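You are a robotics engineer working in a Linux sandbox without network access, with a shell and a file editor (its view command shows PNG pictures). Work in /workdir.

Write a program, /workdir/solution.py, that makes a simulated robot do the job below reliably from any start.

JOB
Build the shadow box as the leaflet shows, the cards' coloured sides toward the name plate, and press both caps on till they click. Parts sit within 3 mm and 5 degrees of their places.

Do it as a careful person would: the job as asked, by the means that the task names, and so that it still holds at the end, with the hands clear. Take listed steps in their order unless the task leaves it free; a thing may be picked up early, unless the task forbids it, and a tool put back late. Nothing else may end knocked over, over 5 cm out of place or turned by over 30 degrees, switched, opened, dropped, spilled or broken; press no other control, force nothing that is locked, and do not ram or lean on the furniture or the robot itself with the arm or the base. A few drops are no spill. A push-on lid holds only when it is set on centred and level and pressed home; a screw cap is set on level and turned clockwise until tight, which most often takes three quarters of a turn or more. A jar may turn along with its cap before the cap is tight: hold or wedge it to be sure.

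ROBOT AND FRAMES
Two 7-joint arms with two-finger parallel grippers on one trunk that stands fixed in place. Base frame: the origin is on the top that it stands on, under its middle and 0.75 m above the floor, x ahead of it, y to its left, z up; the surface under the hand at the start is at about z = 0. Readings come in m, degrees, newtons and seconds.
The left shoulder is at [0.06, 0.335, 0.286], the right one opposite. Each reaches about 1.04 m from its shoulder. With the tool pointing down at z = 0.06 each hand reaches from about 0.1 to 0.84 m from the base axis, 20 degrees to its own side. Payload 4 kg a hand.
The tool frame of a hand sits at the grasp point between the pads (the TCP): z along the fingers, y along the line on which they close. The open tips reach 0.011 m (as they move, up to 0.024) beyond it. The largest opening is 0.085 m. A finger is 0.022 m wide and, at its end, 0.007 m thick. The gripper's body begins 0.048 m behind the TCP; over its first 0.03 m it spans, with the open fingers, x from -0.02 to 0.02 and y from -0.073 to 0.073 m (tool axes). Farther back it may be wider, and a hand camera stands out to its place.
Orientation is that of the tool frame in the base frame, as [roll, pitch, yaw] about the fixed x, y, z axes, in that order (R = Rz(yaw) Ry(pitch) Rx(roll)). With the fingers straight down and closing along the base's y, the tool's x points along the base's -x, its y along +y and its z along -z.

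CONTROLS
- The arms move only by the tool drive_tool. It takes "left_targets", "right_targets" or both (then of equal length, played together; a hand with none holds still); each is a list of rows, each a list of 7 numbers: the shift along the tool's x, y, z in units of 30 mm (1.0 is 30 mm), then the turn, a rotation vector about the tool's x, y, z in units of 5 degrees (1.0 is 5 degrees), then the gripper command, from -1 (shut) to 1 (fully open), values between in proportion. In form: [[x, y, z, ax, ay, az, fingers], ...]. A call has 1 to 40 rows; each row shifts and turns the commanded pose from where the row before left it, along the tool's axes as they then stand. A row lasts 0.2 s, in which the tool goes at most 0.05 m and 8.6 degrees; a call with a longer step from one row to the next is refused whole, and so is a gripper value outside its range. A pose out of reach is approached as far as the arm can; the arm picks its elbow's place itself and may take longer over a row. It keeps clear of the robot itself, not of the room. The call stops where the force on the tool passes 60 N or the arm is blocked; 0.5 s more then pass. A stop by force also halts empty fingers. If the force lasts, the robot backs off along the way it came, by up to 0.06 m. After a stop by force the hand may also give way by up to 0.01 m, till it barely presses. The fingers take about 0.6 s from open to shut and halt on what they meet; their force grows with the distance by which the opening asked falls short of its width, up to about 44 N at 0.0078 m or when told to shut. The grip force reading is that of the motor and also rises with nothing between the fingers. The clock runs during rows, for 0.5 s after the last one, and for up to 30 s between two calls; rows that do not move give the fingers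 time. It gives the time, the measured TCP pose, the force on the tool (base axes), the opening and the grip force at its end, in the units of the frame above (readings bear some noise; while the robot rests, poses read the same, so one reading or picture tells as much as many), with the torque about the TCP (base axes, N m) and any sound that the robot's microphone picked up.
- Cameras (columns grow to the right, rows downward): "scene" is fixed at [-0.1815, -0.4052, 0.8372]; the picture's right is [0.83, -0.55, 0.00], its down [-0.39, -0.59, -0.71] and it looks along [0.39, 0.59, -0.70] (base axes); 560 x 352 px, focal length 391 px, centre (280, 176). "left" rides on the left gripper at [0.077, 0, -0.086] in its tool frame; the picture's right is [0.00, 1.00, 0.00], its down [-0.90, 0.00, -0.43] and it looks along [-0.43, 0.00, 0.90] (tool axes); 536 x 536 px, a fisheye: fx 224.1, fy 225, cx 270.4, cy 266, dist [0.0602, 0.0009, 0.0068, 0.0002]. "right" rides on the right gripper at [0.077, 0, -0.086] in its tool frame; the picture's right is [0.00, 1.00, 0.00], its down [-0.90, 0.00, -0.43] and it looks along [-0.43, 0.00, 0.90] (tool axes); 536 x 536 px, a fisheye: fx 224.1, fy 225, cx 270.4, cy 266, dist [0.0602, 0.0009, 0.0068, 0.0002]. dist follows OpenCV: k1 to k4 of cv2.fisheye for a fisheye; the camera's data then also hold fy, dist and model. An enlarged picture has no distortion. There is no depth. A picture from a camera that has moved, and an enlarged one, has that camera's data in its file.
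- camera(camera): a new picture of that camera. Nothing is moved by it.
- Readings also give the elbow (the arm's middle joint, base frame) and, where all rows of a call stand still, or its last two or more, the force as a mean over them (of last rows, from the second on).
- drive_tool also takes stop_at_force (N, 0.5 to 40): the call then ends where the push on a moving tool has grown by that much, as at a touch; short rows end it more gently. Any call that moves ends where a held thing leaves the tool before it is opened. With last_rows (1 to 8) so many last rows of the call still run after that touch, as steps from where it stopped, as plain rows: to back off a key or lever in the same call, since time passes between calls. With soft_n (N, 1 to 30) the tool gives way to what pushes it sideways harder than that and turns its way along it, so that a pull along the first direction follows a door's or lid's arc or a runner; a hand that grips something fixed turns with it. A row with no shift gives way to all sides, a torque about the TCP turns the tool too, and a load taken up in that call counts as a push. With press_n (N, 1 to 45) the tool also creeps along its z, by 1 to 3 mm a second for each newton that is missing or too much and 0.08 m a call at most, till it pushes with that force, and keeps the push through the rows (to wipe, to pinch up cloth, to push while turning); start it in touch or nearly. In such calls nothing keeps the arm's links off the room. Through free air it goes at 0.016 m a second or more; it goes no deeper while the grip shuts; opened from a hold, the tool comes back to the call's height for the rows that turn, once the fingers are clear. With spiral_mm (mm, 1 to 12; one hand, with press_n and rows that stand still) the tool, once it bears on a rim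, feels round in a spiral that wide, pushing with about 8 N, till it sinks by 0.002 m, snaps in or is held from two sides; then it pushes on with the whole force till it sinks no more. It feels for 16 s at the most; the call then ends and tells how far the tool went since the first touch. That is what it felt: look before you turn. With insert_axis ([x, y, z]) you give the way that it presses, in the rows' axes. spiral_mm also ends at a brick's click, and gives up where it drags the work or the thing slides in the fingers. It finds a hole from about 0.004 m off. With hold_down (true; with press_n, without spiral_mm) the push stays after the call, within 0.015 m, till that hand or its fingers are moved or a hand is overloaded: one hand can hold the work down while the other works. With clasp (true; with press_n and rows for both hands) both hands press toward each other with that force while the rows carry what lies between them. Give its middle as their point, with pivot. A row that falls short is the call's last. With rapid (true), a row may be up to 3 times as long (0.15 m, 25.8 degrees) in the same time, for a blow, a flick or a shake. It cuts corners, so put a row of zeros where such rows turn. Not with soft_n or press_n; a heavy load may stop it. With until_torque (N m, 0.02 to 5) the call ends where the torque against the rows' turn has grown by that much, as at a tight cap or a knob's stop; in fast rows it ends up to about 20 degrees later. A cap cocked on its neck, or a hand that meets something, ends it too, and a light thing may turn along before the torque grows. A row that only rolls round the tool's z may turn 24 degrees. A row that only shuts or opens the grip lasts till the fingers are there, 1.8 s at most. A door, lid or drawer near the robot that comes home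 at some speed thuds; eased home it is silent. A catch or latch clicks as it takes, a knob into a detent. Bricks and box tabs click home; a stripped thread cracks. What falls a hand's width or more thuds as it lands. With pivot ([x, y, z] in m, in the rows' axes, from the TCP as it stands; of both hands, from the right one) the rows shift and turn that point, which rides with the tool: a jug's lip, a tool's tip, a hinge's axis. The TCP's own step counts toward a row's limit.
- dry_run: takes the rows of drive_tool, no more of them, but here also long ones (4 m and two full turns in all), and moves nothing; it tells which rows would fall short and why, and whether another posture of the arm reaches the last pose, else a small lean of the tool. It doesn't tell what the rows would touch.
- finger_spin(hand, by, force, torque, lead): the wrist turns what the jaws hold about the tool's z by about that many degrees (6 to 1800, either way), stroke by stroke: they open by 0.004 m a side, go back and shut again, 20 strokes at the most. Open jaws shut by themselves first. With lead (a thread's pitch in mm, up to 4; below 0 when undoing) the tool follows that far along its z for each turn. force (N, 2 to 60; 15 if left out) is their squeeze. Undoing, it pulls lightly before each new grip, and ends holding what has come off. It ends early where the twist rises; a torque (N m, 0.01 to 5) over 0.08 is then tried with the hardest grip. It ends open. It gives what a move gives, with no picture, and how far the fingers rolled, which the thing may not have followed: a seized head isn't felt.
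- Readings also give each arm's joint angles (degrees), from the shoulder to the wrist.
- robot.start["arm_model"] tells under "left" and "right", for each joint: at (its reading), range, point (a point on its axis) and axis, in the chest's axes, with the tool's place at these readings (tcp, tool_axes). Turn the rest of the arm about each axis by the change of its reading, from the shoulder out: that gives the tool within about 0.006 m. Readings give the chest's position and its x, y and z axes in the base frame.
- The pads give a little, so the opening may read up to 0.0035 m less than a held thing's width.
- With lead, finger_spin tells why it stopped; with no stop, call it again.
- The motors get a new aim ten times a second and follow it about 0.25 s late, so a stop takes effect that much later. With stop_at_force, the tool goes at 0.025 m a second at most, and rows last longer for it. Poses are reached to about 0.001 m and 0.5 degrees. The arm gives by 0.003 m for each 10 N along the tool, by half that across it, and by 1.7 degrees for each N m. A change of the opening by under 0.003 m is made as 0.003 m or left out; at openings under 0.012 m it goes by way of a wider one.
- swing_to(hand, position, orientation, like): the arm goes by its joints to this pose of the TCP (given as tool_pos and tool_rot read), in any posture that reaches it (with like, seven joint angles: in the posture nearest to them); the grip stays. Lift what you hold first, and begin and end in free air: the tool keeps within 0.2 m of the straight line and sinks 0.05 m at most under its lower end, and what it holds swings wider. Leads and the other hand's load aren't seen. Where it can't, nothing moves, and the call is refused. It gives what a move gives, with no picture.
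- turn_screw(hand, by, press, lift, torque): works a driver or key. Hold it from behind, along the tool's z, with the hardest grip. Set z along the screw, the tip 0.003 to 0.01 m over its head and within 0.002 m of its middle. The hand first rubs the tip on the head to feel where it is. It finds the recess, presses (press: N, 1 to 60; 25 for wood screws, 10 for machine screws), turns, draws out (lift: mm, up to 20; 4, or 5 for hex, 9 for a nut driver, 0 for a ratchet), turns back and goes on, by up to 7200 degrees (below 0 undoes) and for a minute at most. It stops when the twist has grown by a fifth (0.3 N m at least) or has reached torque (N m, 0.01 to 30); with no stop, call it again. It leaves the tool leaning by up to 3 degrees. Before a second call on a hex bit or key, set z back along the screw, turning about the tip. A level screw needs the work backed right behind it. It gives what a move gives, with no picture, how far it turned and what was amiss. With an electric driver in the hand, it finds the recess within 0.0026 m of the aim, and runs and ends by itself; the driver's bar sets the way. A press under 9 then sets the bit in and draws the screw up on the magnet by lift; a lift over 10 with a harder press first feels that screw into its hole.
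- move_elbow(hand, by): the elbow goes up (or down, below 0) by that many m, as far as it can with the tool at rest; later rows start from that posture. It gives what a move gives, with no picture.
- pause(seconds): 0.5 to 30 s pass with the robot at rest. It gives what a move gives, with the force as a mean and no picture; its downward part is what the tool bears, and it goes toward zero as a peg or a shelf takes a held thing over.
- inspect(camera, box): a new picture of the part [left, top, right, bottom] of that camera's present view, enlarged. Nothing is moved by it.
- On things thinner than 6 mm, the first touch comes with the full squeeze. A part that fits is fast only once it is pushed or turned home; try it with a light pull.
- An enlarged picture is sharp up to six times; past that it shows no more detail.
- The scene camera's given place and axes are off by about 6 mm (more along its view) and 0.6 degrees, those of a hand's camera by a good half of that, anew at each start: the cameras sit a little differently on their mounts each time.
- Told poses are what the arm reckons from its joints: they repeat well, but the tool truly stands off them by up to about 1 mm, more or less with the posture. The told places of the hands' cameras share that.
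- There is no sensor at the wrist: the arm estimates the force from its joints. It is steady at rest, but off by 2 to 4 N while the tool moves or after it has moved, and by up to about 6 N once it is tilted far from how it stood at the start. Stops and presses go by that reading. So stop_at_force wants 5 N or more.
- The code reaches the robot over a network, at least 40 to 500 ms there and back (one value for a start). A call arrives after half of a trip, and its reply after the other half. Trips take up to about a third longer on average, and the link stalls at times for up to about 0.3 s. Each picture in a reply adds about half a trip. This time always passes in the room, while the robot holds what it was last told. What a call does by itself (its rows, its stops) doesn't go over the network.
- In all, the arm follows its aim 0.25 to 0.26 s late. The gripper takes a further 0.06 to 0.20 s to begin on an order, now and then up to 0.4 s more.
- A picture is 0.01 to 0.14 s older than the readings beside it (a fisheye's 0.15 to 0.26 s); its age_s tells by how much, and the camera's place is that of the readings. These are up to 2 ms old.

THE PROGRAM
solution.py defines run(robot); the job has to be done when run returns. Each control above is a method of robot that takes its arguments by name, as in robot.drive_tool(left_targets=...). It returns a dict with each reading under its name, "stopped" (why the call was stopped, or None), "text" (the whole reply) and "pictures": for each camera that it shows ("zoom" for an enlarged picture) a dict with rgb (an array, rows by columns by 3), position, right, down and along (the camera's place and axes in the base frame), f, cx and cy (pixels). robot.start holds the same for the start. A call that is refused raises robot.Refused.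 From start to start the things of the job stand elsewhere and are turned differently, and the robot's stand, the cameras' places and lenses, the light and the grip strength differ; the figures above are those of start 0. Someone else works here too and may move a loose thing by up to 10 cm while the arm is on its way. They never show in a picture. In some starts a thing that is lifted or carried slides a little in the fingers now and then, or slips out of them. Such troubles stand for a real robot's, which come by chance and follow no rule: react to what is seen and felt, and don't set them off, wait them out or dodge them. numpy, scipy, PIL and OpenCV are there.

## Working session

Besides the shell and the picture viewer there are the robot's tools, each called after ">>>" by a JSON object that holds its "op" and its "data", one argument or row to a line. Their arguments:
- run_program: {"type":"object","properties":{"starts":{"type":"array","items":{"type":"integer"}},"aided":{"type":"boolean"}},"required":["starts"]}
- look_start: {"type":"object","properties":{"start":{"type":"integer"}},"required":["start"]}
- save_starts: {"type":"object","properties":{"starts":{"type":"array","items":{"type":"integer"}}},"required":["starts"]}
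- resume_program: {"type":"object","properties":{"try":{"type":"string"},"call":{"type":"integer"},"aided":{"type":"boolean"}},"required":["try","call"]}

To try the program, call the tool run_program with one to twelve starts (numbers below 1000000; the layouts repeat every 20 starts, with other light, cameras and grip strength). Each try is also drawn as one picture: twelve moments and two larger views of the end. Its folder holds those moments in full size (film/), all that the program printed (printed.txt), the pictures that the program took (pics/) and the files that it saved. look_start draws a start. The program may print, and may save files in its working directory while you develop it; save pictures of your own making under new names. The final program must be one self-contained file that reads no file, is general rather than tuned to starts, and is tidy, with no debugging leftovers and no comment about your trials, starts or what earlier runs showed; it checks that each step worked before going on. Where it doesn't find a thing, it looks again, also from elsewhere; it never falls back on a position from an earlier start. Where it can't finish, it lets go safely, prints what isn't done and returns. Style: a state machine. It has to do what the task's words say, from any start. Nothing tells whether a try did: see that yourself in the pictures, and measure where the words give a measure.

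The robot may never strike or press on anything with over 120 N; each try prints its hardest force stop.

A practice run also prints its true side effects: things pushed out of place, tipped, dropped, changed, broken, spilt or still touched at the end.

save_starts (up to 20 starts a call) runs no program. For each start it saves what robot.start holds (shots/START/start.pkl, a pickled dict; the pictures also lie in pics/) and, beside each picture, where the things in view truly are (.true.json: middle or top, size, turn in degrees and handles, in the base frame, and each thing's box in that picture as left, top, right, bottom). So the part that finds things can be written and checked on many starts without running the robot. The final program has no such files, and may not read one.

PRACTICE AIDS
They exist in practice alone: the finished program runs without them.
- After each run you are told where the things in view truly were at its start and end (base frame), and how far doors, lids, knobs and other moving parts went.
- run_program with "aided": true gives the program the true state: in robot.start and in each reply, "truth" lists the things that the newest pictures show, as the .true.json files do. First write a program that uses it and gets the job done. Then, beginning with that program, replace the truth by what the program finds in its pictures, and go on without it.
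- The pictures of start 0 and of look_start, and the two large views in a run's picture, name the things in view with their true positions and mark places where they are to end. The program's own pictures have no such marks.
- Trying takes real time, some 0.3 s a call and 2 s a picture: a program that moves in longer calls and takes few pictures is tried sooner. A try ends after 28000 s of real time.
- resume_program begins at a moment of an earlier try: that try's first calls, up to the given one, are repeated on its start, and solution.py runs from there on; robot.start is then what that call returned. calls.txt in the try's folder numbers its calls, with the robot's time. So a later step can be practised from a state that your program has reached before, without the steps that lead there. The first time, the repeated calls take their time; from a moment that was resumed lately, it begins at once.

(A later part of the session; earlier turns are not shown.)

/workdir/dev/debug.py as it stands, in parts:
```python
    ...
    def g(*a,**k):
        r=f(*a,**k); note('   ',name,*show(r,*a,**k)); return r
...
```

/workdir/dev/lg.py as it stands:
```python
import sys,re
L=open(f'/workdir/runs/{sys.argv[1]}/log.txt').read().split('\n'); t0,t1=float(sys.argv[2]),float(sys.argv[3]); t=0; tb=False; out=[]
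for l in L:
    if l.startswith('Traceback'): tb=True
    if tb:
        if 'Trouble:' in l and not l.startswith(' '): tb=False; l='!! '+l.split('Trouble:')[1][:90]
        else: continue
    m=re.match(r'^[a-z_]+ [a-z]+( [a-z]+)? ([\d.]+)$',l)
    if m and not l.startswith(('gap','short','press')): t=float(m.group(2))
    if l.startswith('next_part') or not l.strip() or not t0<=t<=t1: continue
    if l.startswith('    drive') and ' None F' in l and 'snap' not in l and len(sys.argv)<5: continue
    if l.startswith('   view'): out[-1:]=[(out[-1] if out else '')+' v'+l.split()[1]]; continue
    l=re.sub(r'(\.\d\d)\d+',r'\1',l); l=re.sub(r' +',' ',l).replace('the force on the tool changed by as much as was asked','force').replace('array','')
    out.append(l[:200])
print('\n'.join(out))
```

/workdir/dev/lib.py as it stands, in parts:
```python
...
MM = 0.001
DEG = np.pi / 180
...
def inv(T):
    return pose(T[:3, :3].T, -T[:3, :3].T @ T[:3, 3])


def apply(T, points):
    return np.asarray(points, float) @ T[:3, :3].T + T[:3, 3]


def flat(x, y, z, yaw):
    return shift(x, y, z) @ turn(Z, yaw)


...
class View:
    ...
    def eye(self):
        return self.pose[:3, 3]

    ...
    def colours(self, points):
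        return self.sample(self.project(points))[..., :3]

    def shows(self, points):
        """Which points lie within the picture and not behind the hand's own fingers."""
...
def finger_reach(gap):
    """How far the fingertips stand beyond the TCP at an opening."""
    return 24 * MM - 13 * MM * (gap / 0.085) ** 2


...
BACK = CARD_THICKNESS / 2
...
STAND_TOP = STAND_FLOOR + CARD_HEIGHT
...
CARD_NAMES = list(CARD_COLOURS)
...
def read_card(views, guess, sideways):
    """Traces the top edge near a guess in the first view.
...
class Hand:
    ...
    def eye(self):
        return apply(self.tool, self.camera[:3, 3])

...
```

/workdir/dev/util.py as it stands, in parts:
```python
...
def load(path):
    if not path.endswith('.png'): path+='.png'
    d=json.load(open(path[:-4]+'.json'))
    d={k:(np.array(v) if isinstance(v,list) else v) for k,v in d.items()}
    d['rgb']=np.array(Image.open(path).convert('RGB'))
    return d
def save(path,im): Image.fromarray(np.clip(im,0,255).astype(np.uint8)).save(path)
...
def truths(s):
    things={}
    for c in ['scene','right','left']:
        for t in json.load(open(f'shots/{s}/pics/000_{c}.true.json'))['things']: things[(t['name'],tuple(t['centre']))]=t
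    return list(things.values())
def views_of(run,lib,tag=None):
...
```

View /tmp/m.png

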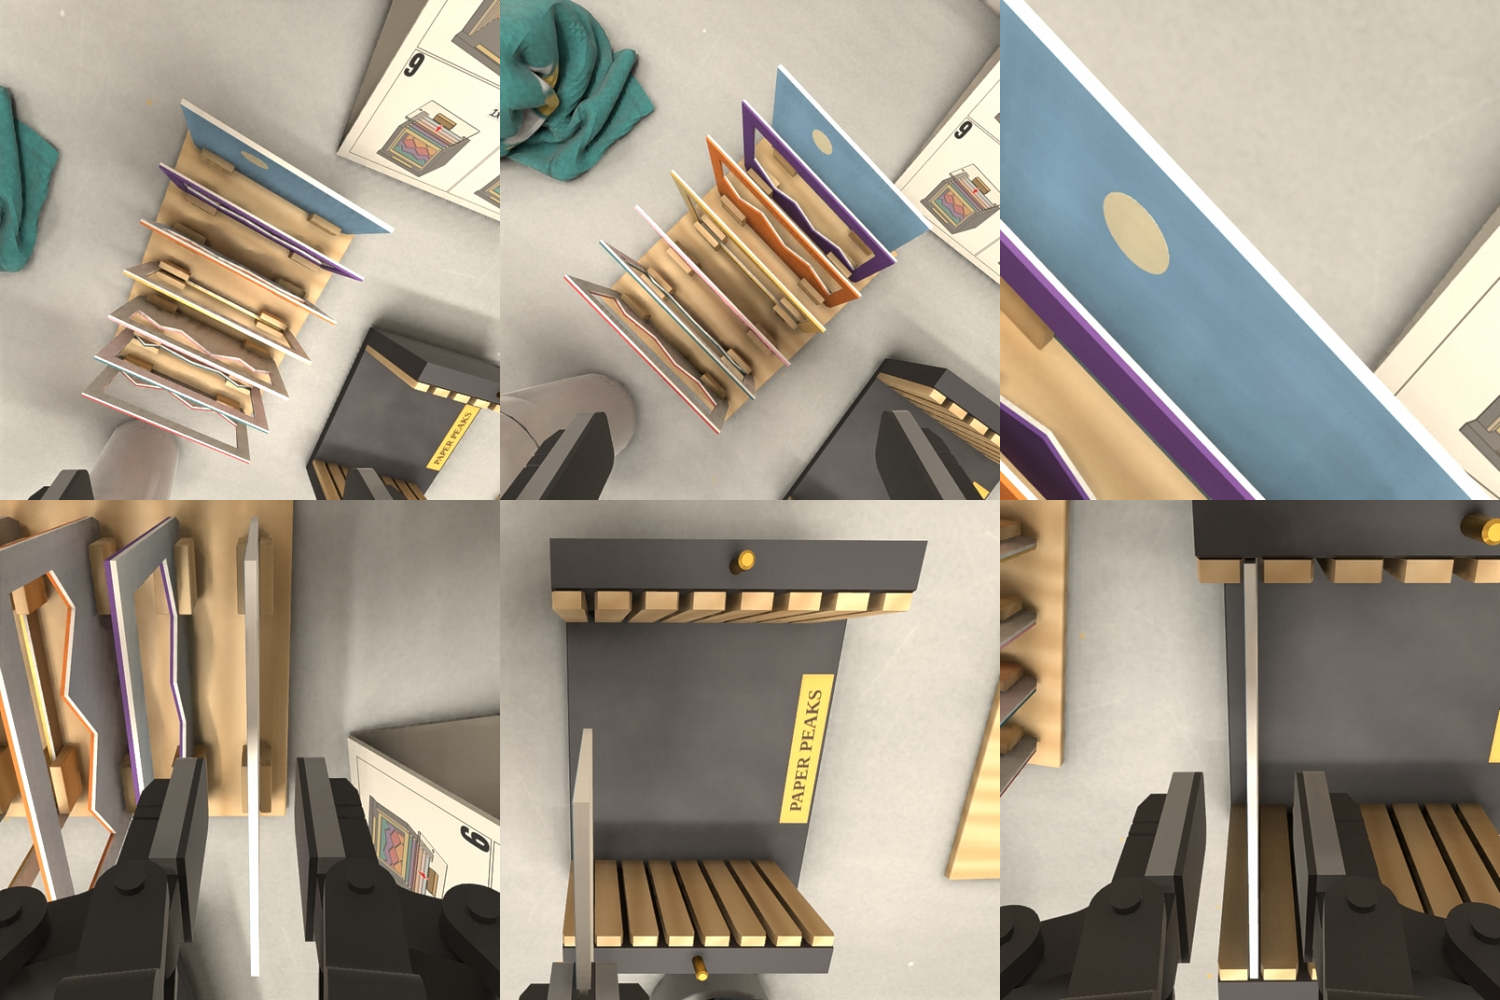

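```bash
cd /workdir && python dev/lg.py 020_start50 335 400 v | cut -c1-200 | head -24; grep -B3 -A3 "held thing left" runs/020_start50/log.txt | cut -c1-220 | head -20; grep -h "held thing left" runs/0{11,12,14,15,17,18,19,20}_*/log.txt | grep drive | sed 's/the held thing left.*F//' | cut -c1-170
```

```text
let_go red card 340.6
check_seat red card 345.6 v40
card read [0. 0.44 0. 0. 0. 0.19] [5. 3.38 3.16 0.16 5. 5. 5. ]
card seen [ 0. 0.44 -0.08 0. -0. 0.19] [ True]
reach purple card 346.9
 make_plans 6 [('left', ([-28. , -0. , 10. , -0. , -0. , 180.01]), -175, 0, 0.04, 0.0)]
pick purple card 372.3 v41
card read [-0.01 0.04 0. 0. 0. -0.13] [5.32 5. 5. 5. 0.64 5. 5. ]
card seen [-0.79 0.04 0.15 -0. -0.07 -0.13] [ True True]
 drive left {'stop_at_force': 8} None F [-0.8 -0.8 1.3] gap 0.02 err [-0.3 0.38 -0.39 0.2 0.07 -0.21] 
gap 0.00
carry purple card 384.5
 drive left {} stopped in row 4 (left hand): the held thing left the tool; the commanded pose is now the F [ 0.4 0.3 -1.2] gap 0.0 err [-218.48 -58.21 -0.68 0.42 -0.48 -151.16] thud
!! the left hand was stopped: stopped in row 4 (left hand): the held thing left the tool; th
look_again purple card 385.9
find_cards purple card 389.1 v42 v43 v44
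edge [ 1.37 71.24 0. 0. 0. 0.2 ] [4.31 3.27 3.87 3.87 3.87 0.83 1.35] v45
edge [ 1.49 -0.2 0. 0. 0. -0.09] [3.97 4.36 2.78 4.61 4.69 4.69 0.54] v46
 search (0.44, ([275. , 272.5]), -102) (0.41, ([277.5, 287.5]), -102) (0.41, ([272.5, 257.5]), -102) (0.39, ([205. , 287.5]), 78) (0.37, ([202.5, 272.5]), 78) (0.36, ([270. , 242.5]), -100) (0.36, ([2
 search (0.49, ([275. , 272.5]), -101) v48 v49 v50
edge [-1.84 0.48 0. 0. 0. -0.09] [3.4 3.51 3.27 3.55 3.56 3.56 0.84] v51
edge [ -1.65 -71.51 0. 0. 0. -0.08] [3.32 2.82 2.82 2.82 2.82 0.54 1.3 ] v52
 search (0.51, ([275., 275.]), -100) (0.49, ([205. , 287.5]), 80) (0.47, ([272.5, 260. ]), -100) (0.47, ([277.5, 290. ]), -100) (0.46, ([207.5, 302.5]), 80) (0.46, ([202.5, 272.5]), 80) (0.43, ([270.,
 search (0.52, ([275., 275.]), -101) v54 v55 v56
    drive left {'stop_at_force': 8} None F [-0.8 -0.8  1.3] gap 0.022 err [-0.3   0.38 -0.39  0.2   0.07 -0.21] 
gap 0.0028
carry purple card 384.5
    drive left {} stopped in row 4 (left hand): the held thing left the tool; the commanded pose is now the  F [ 0.4  0.3 -1.2] gap 0.0 err [-218.48  -58.21   -0.68    0.42   -0.48 -151.16] thud
Traceback (most recent call last):
  File "solution.py", line 1453, in run
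    state = state()
--
    ~~~~~~~^^^^^^^^^^^^^^^^^^^^^^^^^^^^^^^^^^^^^^^^^^^^^^^^^^^^^^^^^^^^^^^^^^^^^^^^^^^^^^^^^^^^^^^^^^^^^^^^^^^^^
  File "solution.py", line 1012, in go
    raise Trouble(f"the {self.side} hand was stopped: {stop}")
<run_path>.Trouble: the left hand was stopped: stopped in row 4 (left hand): the held thing left the tool; the commanded pose is now the measured one

look_again purple card 385.9
next_part purple card 389.1
    drive left {} stopped in row 1 (left hand):  [-0.3  2.2  1. ] gap 0.0 err [ 0.14  0.29 98.8   0.6   0.1   0.12] 
    drive right {} stopped in row 1 (right hand):  [-0.9 -0.1 -0.6] gap 0.0 err [  0.12  -0.36 109.2    0.2   -0.5    0.32] 
    drive right {} stopped in row 1 (right hand):  [-1.9  0.1 -0.6] gap 0.0 err [  0.1    0.96 101.9   -0.4    0.    -0.48] 
    drive left {} stopped in row 3 (left hand):  [-1.1  0.   2.1] gap 0.0 err [-0.08  0.35 -0.61  0.1   0.16  0.1 ] 
    drive right {} stopped in row 3 (right hand):  [-0.2  1.2 -1. ] gap 0.0 err [ -69.8  -198.12    1.94    0.37   -0.03  -16.47] thud
    drive left {} stopped in row 1 (left hand):  [ 0.3  0.5 -0.8] gap 0.0 err [  0.54   0.09 107.99  -0.1   -0.     0.  ] 
    drive left {} stopped in row 3 (left hand):  [1.1 1.4 0.3] gap 0.0 err [-0.85  0.43 -0.82 -0.01  0.28 -0.02] 
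    drive right {} stopped in row 1 (right hand):  [-0.1  1.3 -1.5] gap 0.0 err [  0.07   0.27 114.67  -0.1    0.    -0.  ] 
    drive right {} stopped in row 5 (right hand):  [-0.7 -0.2  1.5] gap 0.0 err [ -23.64 -382.88  -49.86   42.45  -46.99 -120.89] thud
    drive left {} stopped in row 3 (left hand):  [ 0.2 -1.  -0.1] gap 0.0 err [-0.03  0.68  0.21 -0.2   0.01  0.09] 
    drive left {} stopped in row 3 (left hand):  [ 1.   0.6 -1.7] gap 0.0 err [-0.05  0.27 -0.13 -0.1   0.09  0.12] 
    drive left {'stop_at_force': 7} stopped in row 8 (left hand):  [0.8 1.9 2.5] gap 0.0 err [  0.31   0.32 -17.3    0.2    0.1   -0.1 ] 
    drive left {} stopped in row 3 (left hand):  [ 0.2 -0.7  0.9] gap 0.0 err [-0.11  0.01 -0.18  0.1  -0.1  -0.06] 
    drive left {} stopped in row 3 (left hand):  [-1.1  0.8 -0.7] gap 0.0 err [ 0.18 -0.26 -0.48 -0.1  -0.33  0.12] 
    drive left {} stopped in row 3 (left hand):  [-2.1  0.  -2.4] gap 0.0 err [-0.28 -0.12 -0.61  0.2  -0.19 -0.07] 
    drive left {} stopped in row 4 (left hand):  [ 0.4  0.3 -1.2] gap 0.0 err [-218.48  -58.21   -0.68    0.42   -0.48 -151.16] thud
```

```bash
cd /workdir && cat > dev/t_face.py <<'E'
import sys,pickle,time,os; sys.path.insert(0,'dev')
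from util import *; import lib; from lib import *
np.set_printoptions(suppress=True,linewidth=200,precision=2)
for run in sys.argv[1:]:
    s=int(run.split('start')[1])%20; TR=truths(s); g=lambda n:[t for t in TR if n in t['name']]
    true={n:(lambda t:flat(*t['centre'][:2],STAND_TOP,t['yaw']*DEG))([t for t in g(n+' ') if 'card' in t['name']][0]) for n in CARD_NAMES}
    V=views_of(run,lib); a=[i for i in range(len(V)-1) if all(V[k].tag=='find_cards' and V[k].dist is None and V[k].eye[2]<0.45 and V[k].focal[0]<700 for k in(i,i+1))][0]
    blue=[];backs=[]
    for v in V[a:a+2]:
        for n,T in true.items():
            G=read_card([v],T,3*MM)[n][1]; eye=apply(inv(G),v.eye)
            def colour(y,z):
                P=apply(G,[(x,y,z) for x in np.linspace(-.07,.07,40)]); s=v.shows(P); return np.median(v.colours(P[s] if s.any() else P),0)+1
            f=colour(np.copysign(BACK,eye[1]),-6*MM)/colour(BACK/2,0); b=(f[2]-f[0])/f.max()
            if abs(eye[1])/eye[2]>0.15:
                if eye[1]>0: backs.append(b)
                elif n=='blue': blue.append(b)
    print(run[5:],'blue',np.array(blue),'backs',np.array(backs))
E
python -W ignore dev/t_face.py runs/020_* runs/019_* runs/018_* runs/017_*
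```

```text
020_start40 blue [0.37 0.29] backs [-0.17 -0.23 -0.13 -0.24 -0.2 ]
020_start42 blue [0.34 0.35] backs [-0.04 -0.18 -0.02 -0.2  -0.12]
020_start43 blue [0.36 0.35] backs [-0.18 -0.03 -0.22 -0.14 -0.04]
020_start44 blue [0.35 0.33] backs [-0.19 -0.05 -0.21 -0.1  -0.01]
020_start45 blue [0.3  0.34] backs [-0.06 -0.25 -0.1  -0.28 -0.2 ]
020_start46 blue [0.38 0.35] backs [-0.2  -0.08 -0.22 -0.18  0.01]
020_start49 blue [0.29 0.27] backs [-0.27 -0.18 -0.26 -0.25 -0.16]Traceback (most recent call last):
  File "/workdir/dev/t_face.py", line 7, in <module>
    V=views_of(run,lib); a=[i for i in range(len(V)-1) if all(V[k].tag=='find_cards' and V[k].dist is None and V[k].eye[2]<0.45 and V[k].focal[0]<700 for k in(i,i+1))][0]
  File "/workdir/dev/util.py", line 41, in views_of
    f=fs[j]; j+=1; d=json.load(open(f[:-4]+'.json'))
      ~~^^^
IndexError: list index out of range
```

```bash
cd /workdir && python - <<'E'
import glob,re,numpy as np
for f in sorted(glob.glob('runs/0[12][0-9]_*/log.txt')):
    L=open(f).read().split('\n'); st=''; out=[]
    for l in L:
        m=re.match(r'^([a-z_]+) ([a-z ]+) ([\d.]+)$',l)
        if m: st=m.group(1)+' '+m.group(2).split()[0]
        m=re.match(r'^(card held|roof|cap) \[([^\]]*)\]',l)
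        if m and st.startswith(('line_up','insert','lay')):
            v=np.array(m.group(2).split(),float)
            if np.linalg.norm(v[:3])>2.5: out.append(f'{st} {v[:3].round(1)} r{np.abs(v[3:]).max():.1f}')
        if 'held thing left' in l and 'drive' in l: out.append('OUT@'+st)
    if out: print(f[5:-8],' | '.join(out)[:330])
E
ls runs/020_start50/pics | wc -l; sed -i 's/^    V=views_of(run,lib); a=/    if run.endswith("020_start50"): continue\n    V=views_of(run,lib); a=/' dev/t_face.py;  python -W ignore dev/t_face.py runs/020_start5* runs/019_* runs/018_* runs/017_* | awk '{print}' | python -c "
import sys,re,numpy as np
B=[];K=[]
for l in sys.stdin:
    a,b=re.findall(r'\[([^\]]*)\]',l); B+=list(map(float,a.split())); K+=list(map(float,b.split()))
print('blue',min(B),max(B),len(B),'backs',min(K),np.sort(K)[-5:],len(K))"
```

```text
015_start0 insert_card red [-0.4 -0.5 -3. ] r2.5 | line_up teal [ 2.8 -0.3 -0.2] r1.1
015_start1 OUT@pick orange | line_up orange [23.3  0.2  0.3] r0.2 | line_up orange [6.9 0.3 2.1] r5.9
015_start12 line_up red [-4.9  0.2  0.5] r1.4 | insert_card red [-3.1  0.4  0.9] r1.1 | insert_card red [ 3.6 -0.1  2.7] r4.5
015_start5 OUT@pick pink
015_start8 OUT@pick orange
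017_start1 OUT@pick orange | insert_card orange [ 0.4  0.  -2.6] r3.2 | line_up purple [-1.4  0.2 -7. ] r4.4
017_start11 line_up pink [-1.  -0.6  4.8] r1.0 | line_up red [-0.  -0.2 -2.6] r2.8 | line_up red [0.  0.  2.9] r3.6 | line_up red [0.  0.1 2.9] r3.6 | line_up red [ 0.1 -0.1  4.7] r2.8
017_start12 line_up red [-1.1  0.1 -6.6] r3.1 | line_up red [ 0.2  0.1 -3.3] r0.3 | line_up red [ 0.6 -0.1  4.4] r3.0
017_start19 OUT@carry second
017_start8 OUT@pick orange | OUT@pick red | line_up teal [-0.5 -0.  -4.6] r0.6
017_start9 line_up red [ 0.1  0.  -2.6] r1.4
018_start1 OUT@pick roof | line_up roof [ 0.3 -0.3 -5. ] r0.3
018_start19 line_up purple [0.3 0.2 6.9] r2.0
018_start8 line_up roof [ 0.3  0.1 -6.3] r0.3 | OUT@carry second
018_start9 line_up orange [-0.1  0.2  2.6] r1.8
019_start27 OUT@pick blue | OUT@pick teal | OUT@follow_frame second
019_start33 line_up teal [-0.1 -0.2  2.5] r0.9
019_start36 line_up pink [-0.1  0.3  2.7] r0.8
019_start37 OUT@pick purple
019_start39 line_up pink [-0.4  0.  -5.8] r2.5 | line_up roof [-1.  -0.1 -4.5] r0.2
020_start44 OUT@pick gold
020_start49 OUT@pick gold
020_start50 OUT@carry purple
020_start52 line_up teal [ 0.4  0.1 -5. ] r2.6
020_start58 line_up gold [ 0.1  0.5 -3.2] r0.6
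510
blue 0.26 0.38 52 backs -0.28 [0.   0.01 0.01 0.02 0.02] 130
```

```bash
cd /workdir && cat > /tmp/a.py <<'E'
import sys; sys.path.insert(0,'dev')
from util import *; from lib import *; import lib
V=views_of('runs/020_start49',lib)
ims=[]
for i in (21,25):
    v=V[i]; print(v.gap)
    ys=np.arange(-45,45,0.125); zs=np.arange(32,-48,-0.125)
    P=np.stack([np.full((len(zs),len(ys)),11.),*np.meshgrid(ys,zs)],-1)*MM
    im=np.clip(v.colours(apply(v.tool,P))/255,0,1)**0.6*255; im=im.astype(np.uint8).copy()
    tip=finger_reach(v.gap)*1e3
    for d in (0,14,24,34): r=int((32-(tip-d))*8); cv2.line(im,(0,r),(719,r),(255,0,0),1)
    for y in (-17.5,17.5): c=int((y+45)*8); cv2.line(im,(c,0),(c,639),(0,255,0),1)
    ims.append(im)
save('/tmp/m.png',np.hstack(ims))
E
python /tmp/a.py
```

```text
0.0224
0.0219
```

View /tmp/m.png

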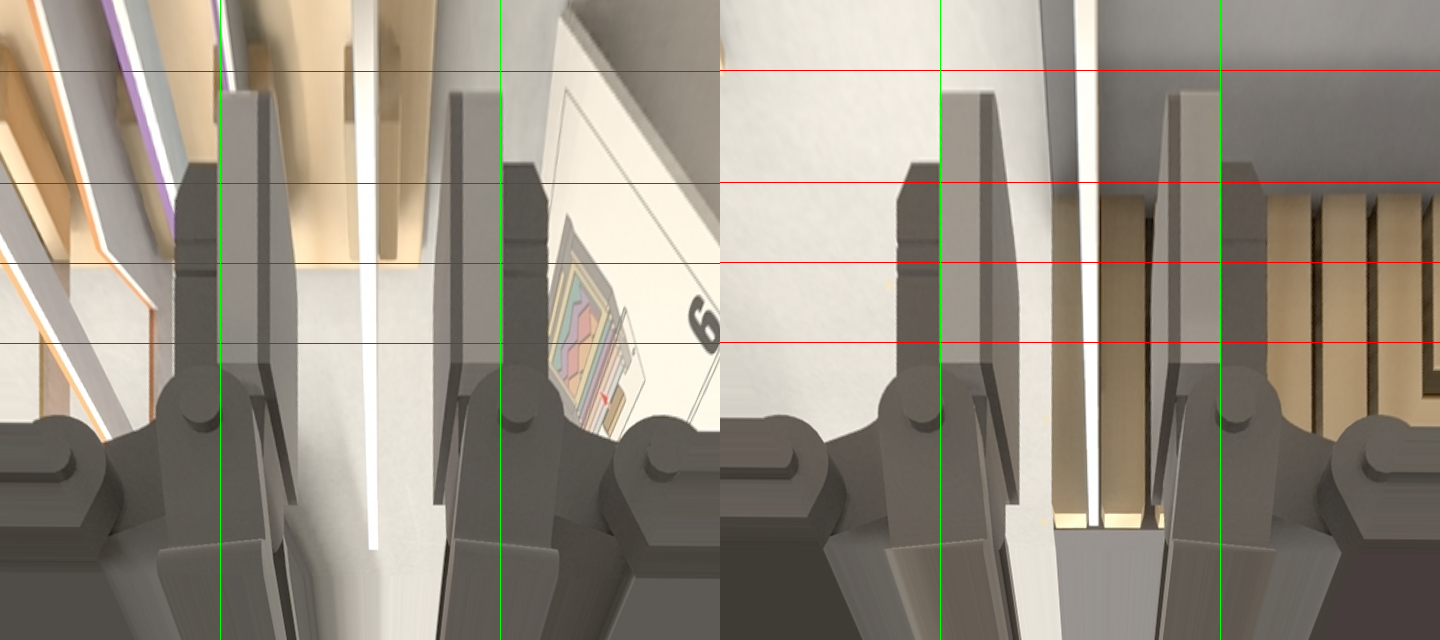

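```bash
cd /workdir && python - <<'E'
import glob,re,numpy as np,pickle
print('frame jumps')
for f in sorted(glob.glob('runs/0[12][089]_*/log.txt')):
    if '010_' in f: continue
    L=open(f).read().split('\n'); st=''; out=[]; prev=''
    for l in L:
        m=re.match(r'^([a-z_]+) ([a-z ]+) ([\d.]+)$',l)
        if m: st=m.group(1)+' '+m.group(2).split()[0]
        m=re.match(r'^(frame|pin) \[([^\]]*)\]',l)
        if m:
            v=np.array(m.group(2).split(),float)
            if np.linalg.norm(v[:2])>2.2 or abs(v[5])>0.7: out.append(f'{st} {v[[0,1,5]].round(1)}')
    if out: print(f[5:-8],' | '.join(out)[:250])
E
grep -h "make_plans" runs/0{17,18,19,20}_*/log.txt | grep -o ", [0-9.]*)\]$" | sort | uniq -c
python - <<'E'
import pickle,glob,numpy as np
np.set_printoptions(suppress=True,precision=2)
C=[]
for f in glob.glob('/workdir/runs/020_*/views.pkl'):
    for v in pickle.load(open(f,'rb')): C.append((v['tag'],v['crept']))
for t in sorted({c[0] for c in C}):
    x=np.abs([c[1] for c in C if c[0]==t]); print(t,len(x),'max',x.max(0),'p95',np.percentile(x,95,axis=0))
E
```

```text
frame jumps
018_start8 line_up second [-0.2 -2.6  0. ]
019_start27 line_up first [ 2.8 -1.3  0. ] | line_up second [1.6 2.8 0. ]
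019_start28 line_up roof [ 0.2 -1.9  0.7]
    345 , 0.0)]
      3 , 0.015)]
      2 , 0.03)]
calibrate 96 max [0.69 0.34 1.   0.14 0.1  0.2 ] p95 [0.29 0.23 0.39 0.1  0.1  0.1 ]
check_seat 114 max [0.1 0.1 0.1 0.  0.1 0.1] p95 [0.04 0.09 0.1  0.   0.   0.  ]
find_caps 48 max [0.67 0.95 0.3  0.2  0.1  0.1 ] p95 [0.42 0.4  0.21 0.17 0.1  0.1 ]
find_cards 348 max [0.81 0.62 0.8  0.48 0.3  0.1 ] p95 [0.34 0.23 0.2  0.1  0.1  0.1 ]
find_frame 24 max [0.46 0.18 0.29 0.12 0.1  0.1 ] p95 [0.4  0.15 0.24 0.11 0.1  0.1 ]
find_roof 38 max [0.98 0.3  0.2  0.1  0.1  0.1 ] p95 [0.59 0.21 0.15 0.1  0.1  0.1 ]
insert_card 81 max [0.34 0.73 0.39 0.31 0.3  0.3 ] p95 [0.18 0.29 0.3  0.1  0.1  0.1 ]
lay_roof 11 max [0.22 0.25 0.3  0.1  0.1  0.  ] p95 [0.21 0.2  0.3  0.05 0.1  0.  ]
line_up 228 max [0.73 0.75 0.4  0.5  0.4  0.5 ] p95 [0.44 0.32 0.2  0.1  0.1  0.1 ]
pick 122 max [0.1  0.1  0.1  0.1  0.1  0.09] p95 [0.09 0.1  0.1  0.   0.   0.  ]
press_cap 22 max [0.2 0.3 0.4 0.1 0.1 0.1] p95 [0.18 0.14 0.29 0.1  0.1  0.1 ]
```

```bash
cd /workdir && wc -l src/*.py && ls dev runs | head -150
```

```text
  100 src/10_geometry.py
  141 src/20_view.py
  117 src/30_edges.py
   76 src/40_parts.py
  221 src/42_cards.py
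  136 src/45_parts.py
   81 src/50_arm.py
  257 src/55_hand.py
   85 src/58_plan.py
  194 src/59_kinds.py
  423 src/60_job.py
 1831 total
dev:
base.py
build.sh
debug.py
ed.py
exp1.py
exp2.py
exp3.py
exp4.py
exp5.py
exp6.py
geo1.py
geo2.py
geo3.py
geo4.py
geo5.py
lg.py
lg.sh
lib.py
lib_old.py
mklib.sh
mosaic.py
show.py
smoke.py
t_board.py
t_cap.py
t_cardplan.py
t_col.py
t_entry.py
t_face.py
t_ghost.py
t_gold.py
t_held.py
t_marks.py
t_plan.py
t_reg.py
t_roof.py
t_search.py
t_stand.py
t_survey.py
t_trace.py
util.py

runs:
002_start0
003_start0
004_start0
005_start8
006_start8
007_start2
008_start10
009_start1
009_start9
010_start0
010_start1
010_start2
011_start0
011_start1
011_start2
011_start3
011_start4
011_start5
012_start0
012_start1
012_start12
012_start8
013_start8
014_start0
014_start1
014_start12
014_start14
014_start19
014_start2
014_start5
014_start8
015_start0
015_start1
015_start12
015_start19
015_start5
015_start8
016_start18
017_start1
017_start11
017_start12
017_start18
017_start19
017_start6
017_start8
017_start9
018_start1
018_start11
018_start12
018_start19
018_start8
018_start9
019_start21
019_start27
019_start28
019_start33
019_start35
019_start36
019_start37
019_start39
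020_start40
020_start42
020_start43
020_start44
020_start45
020_start46
020_start49
020_start50
020_start51
020_start52
020_start54
020_start58
```

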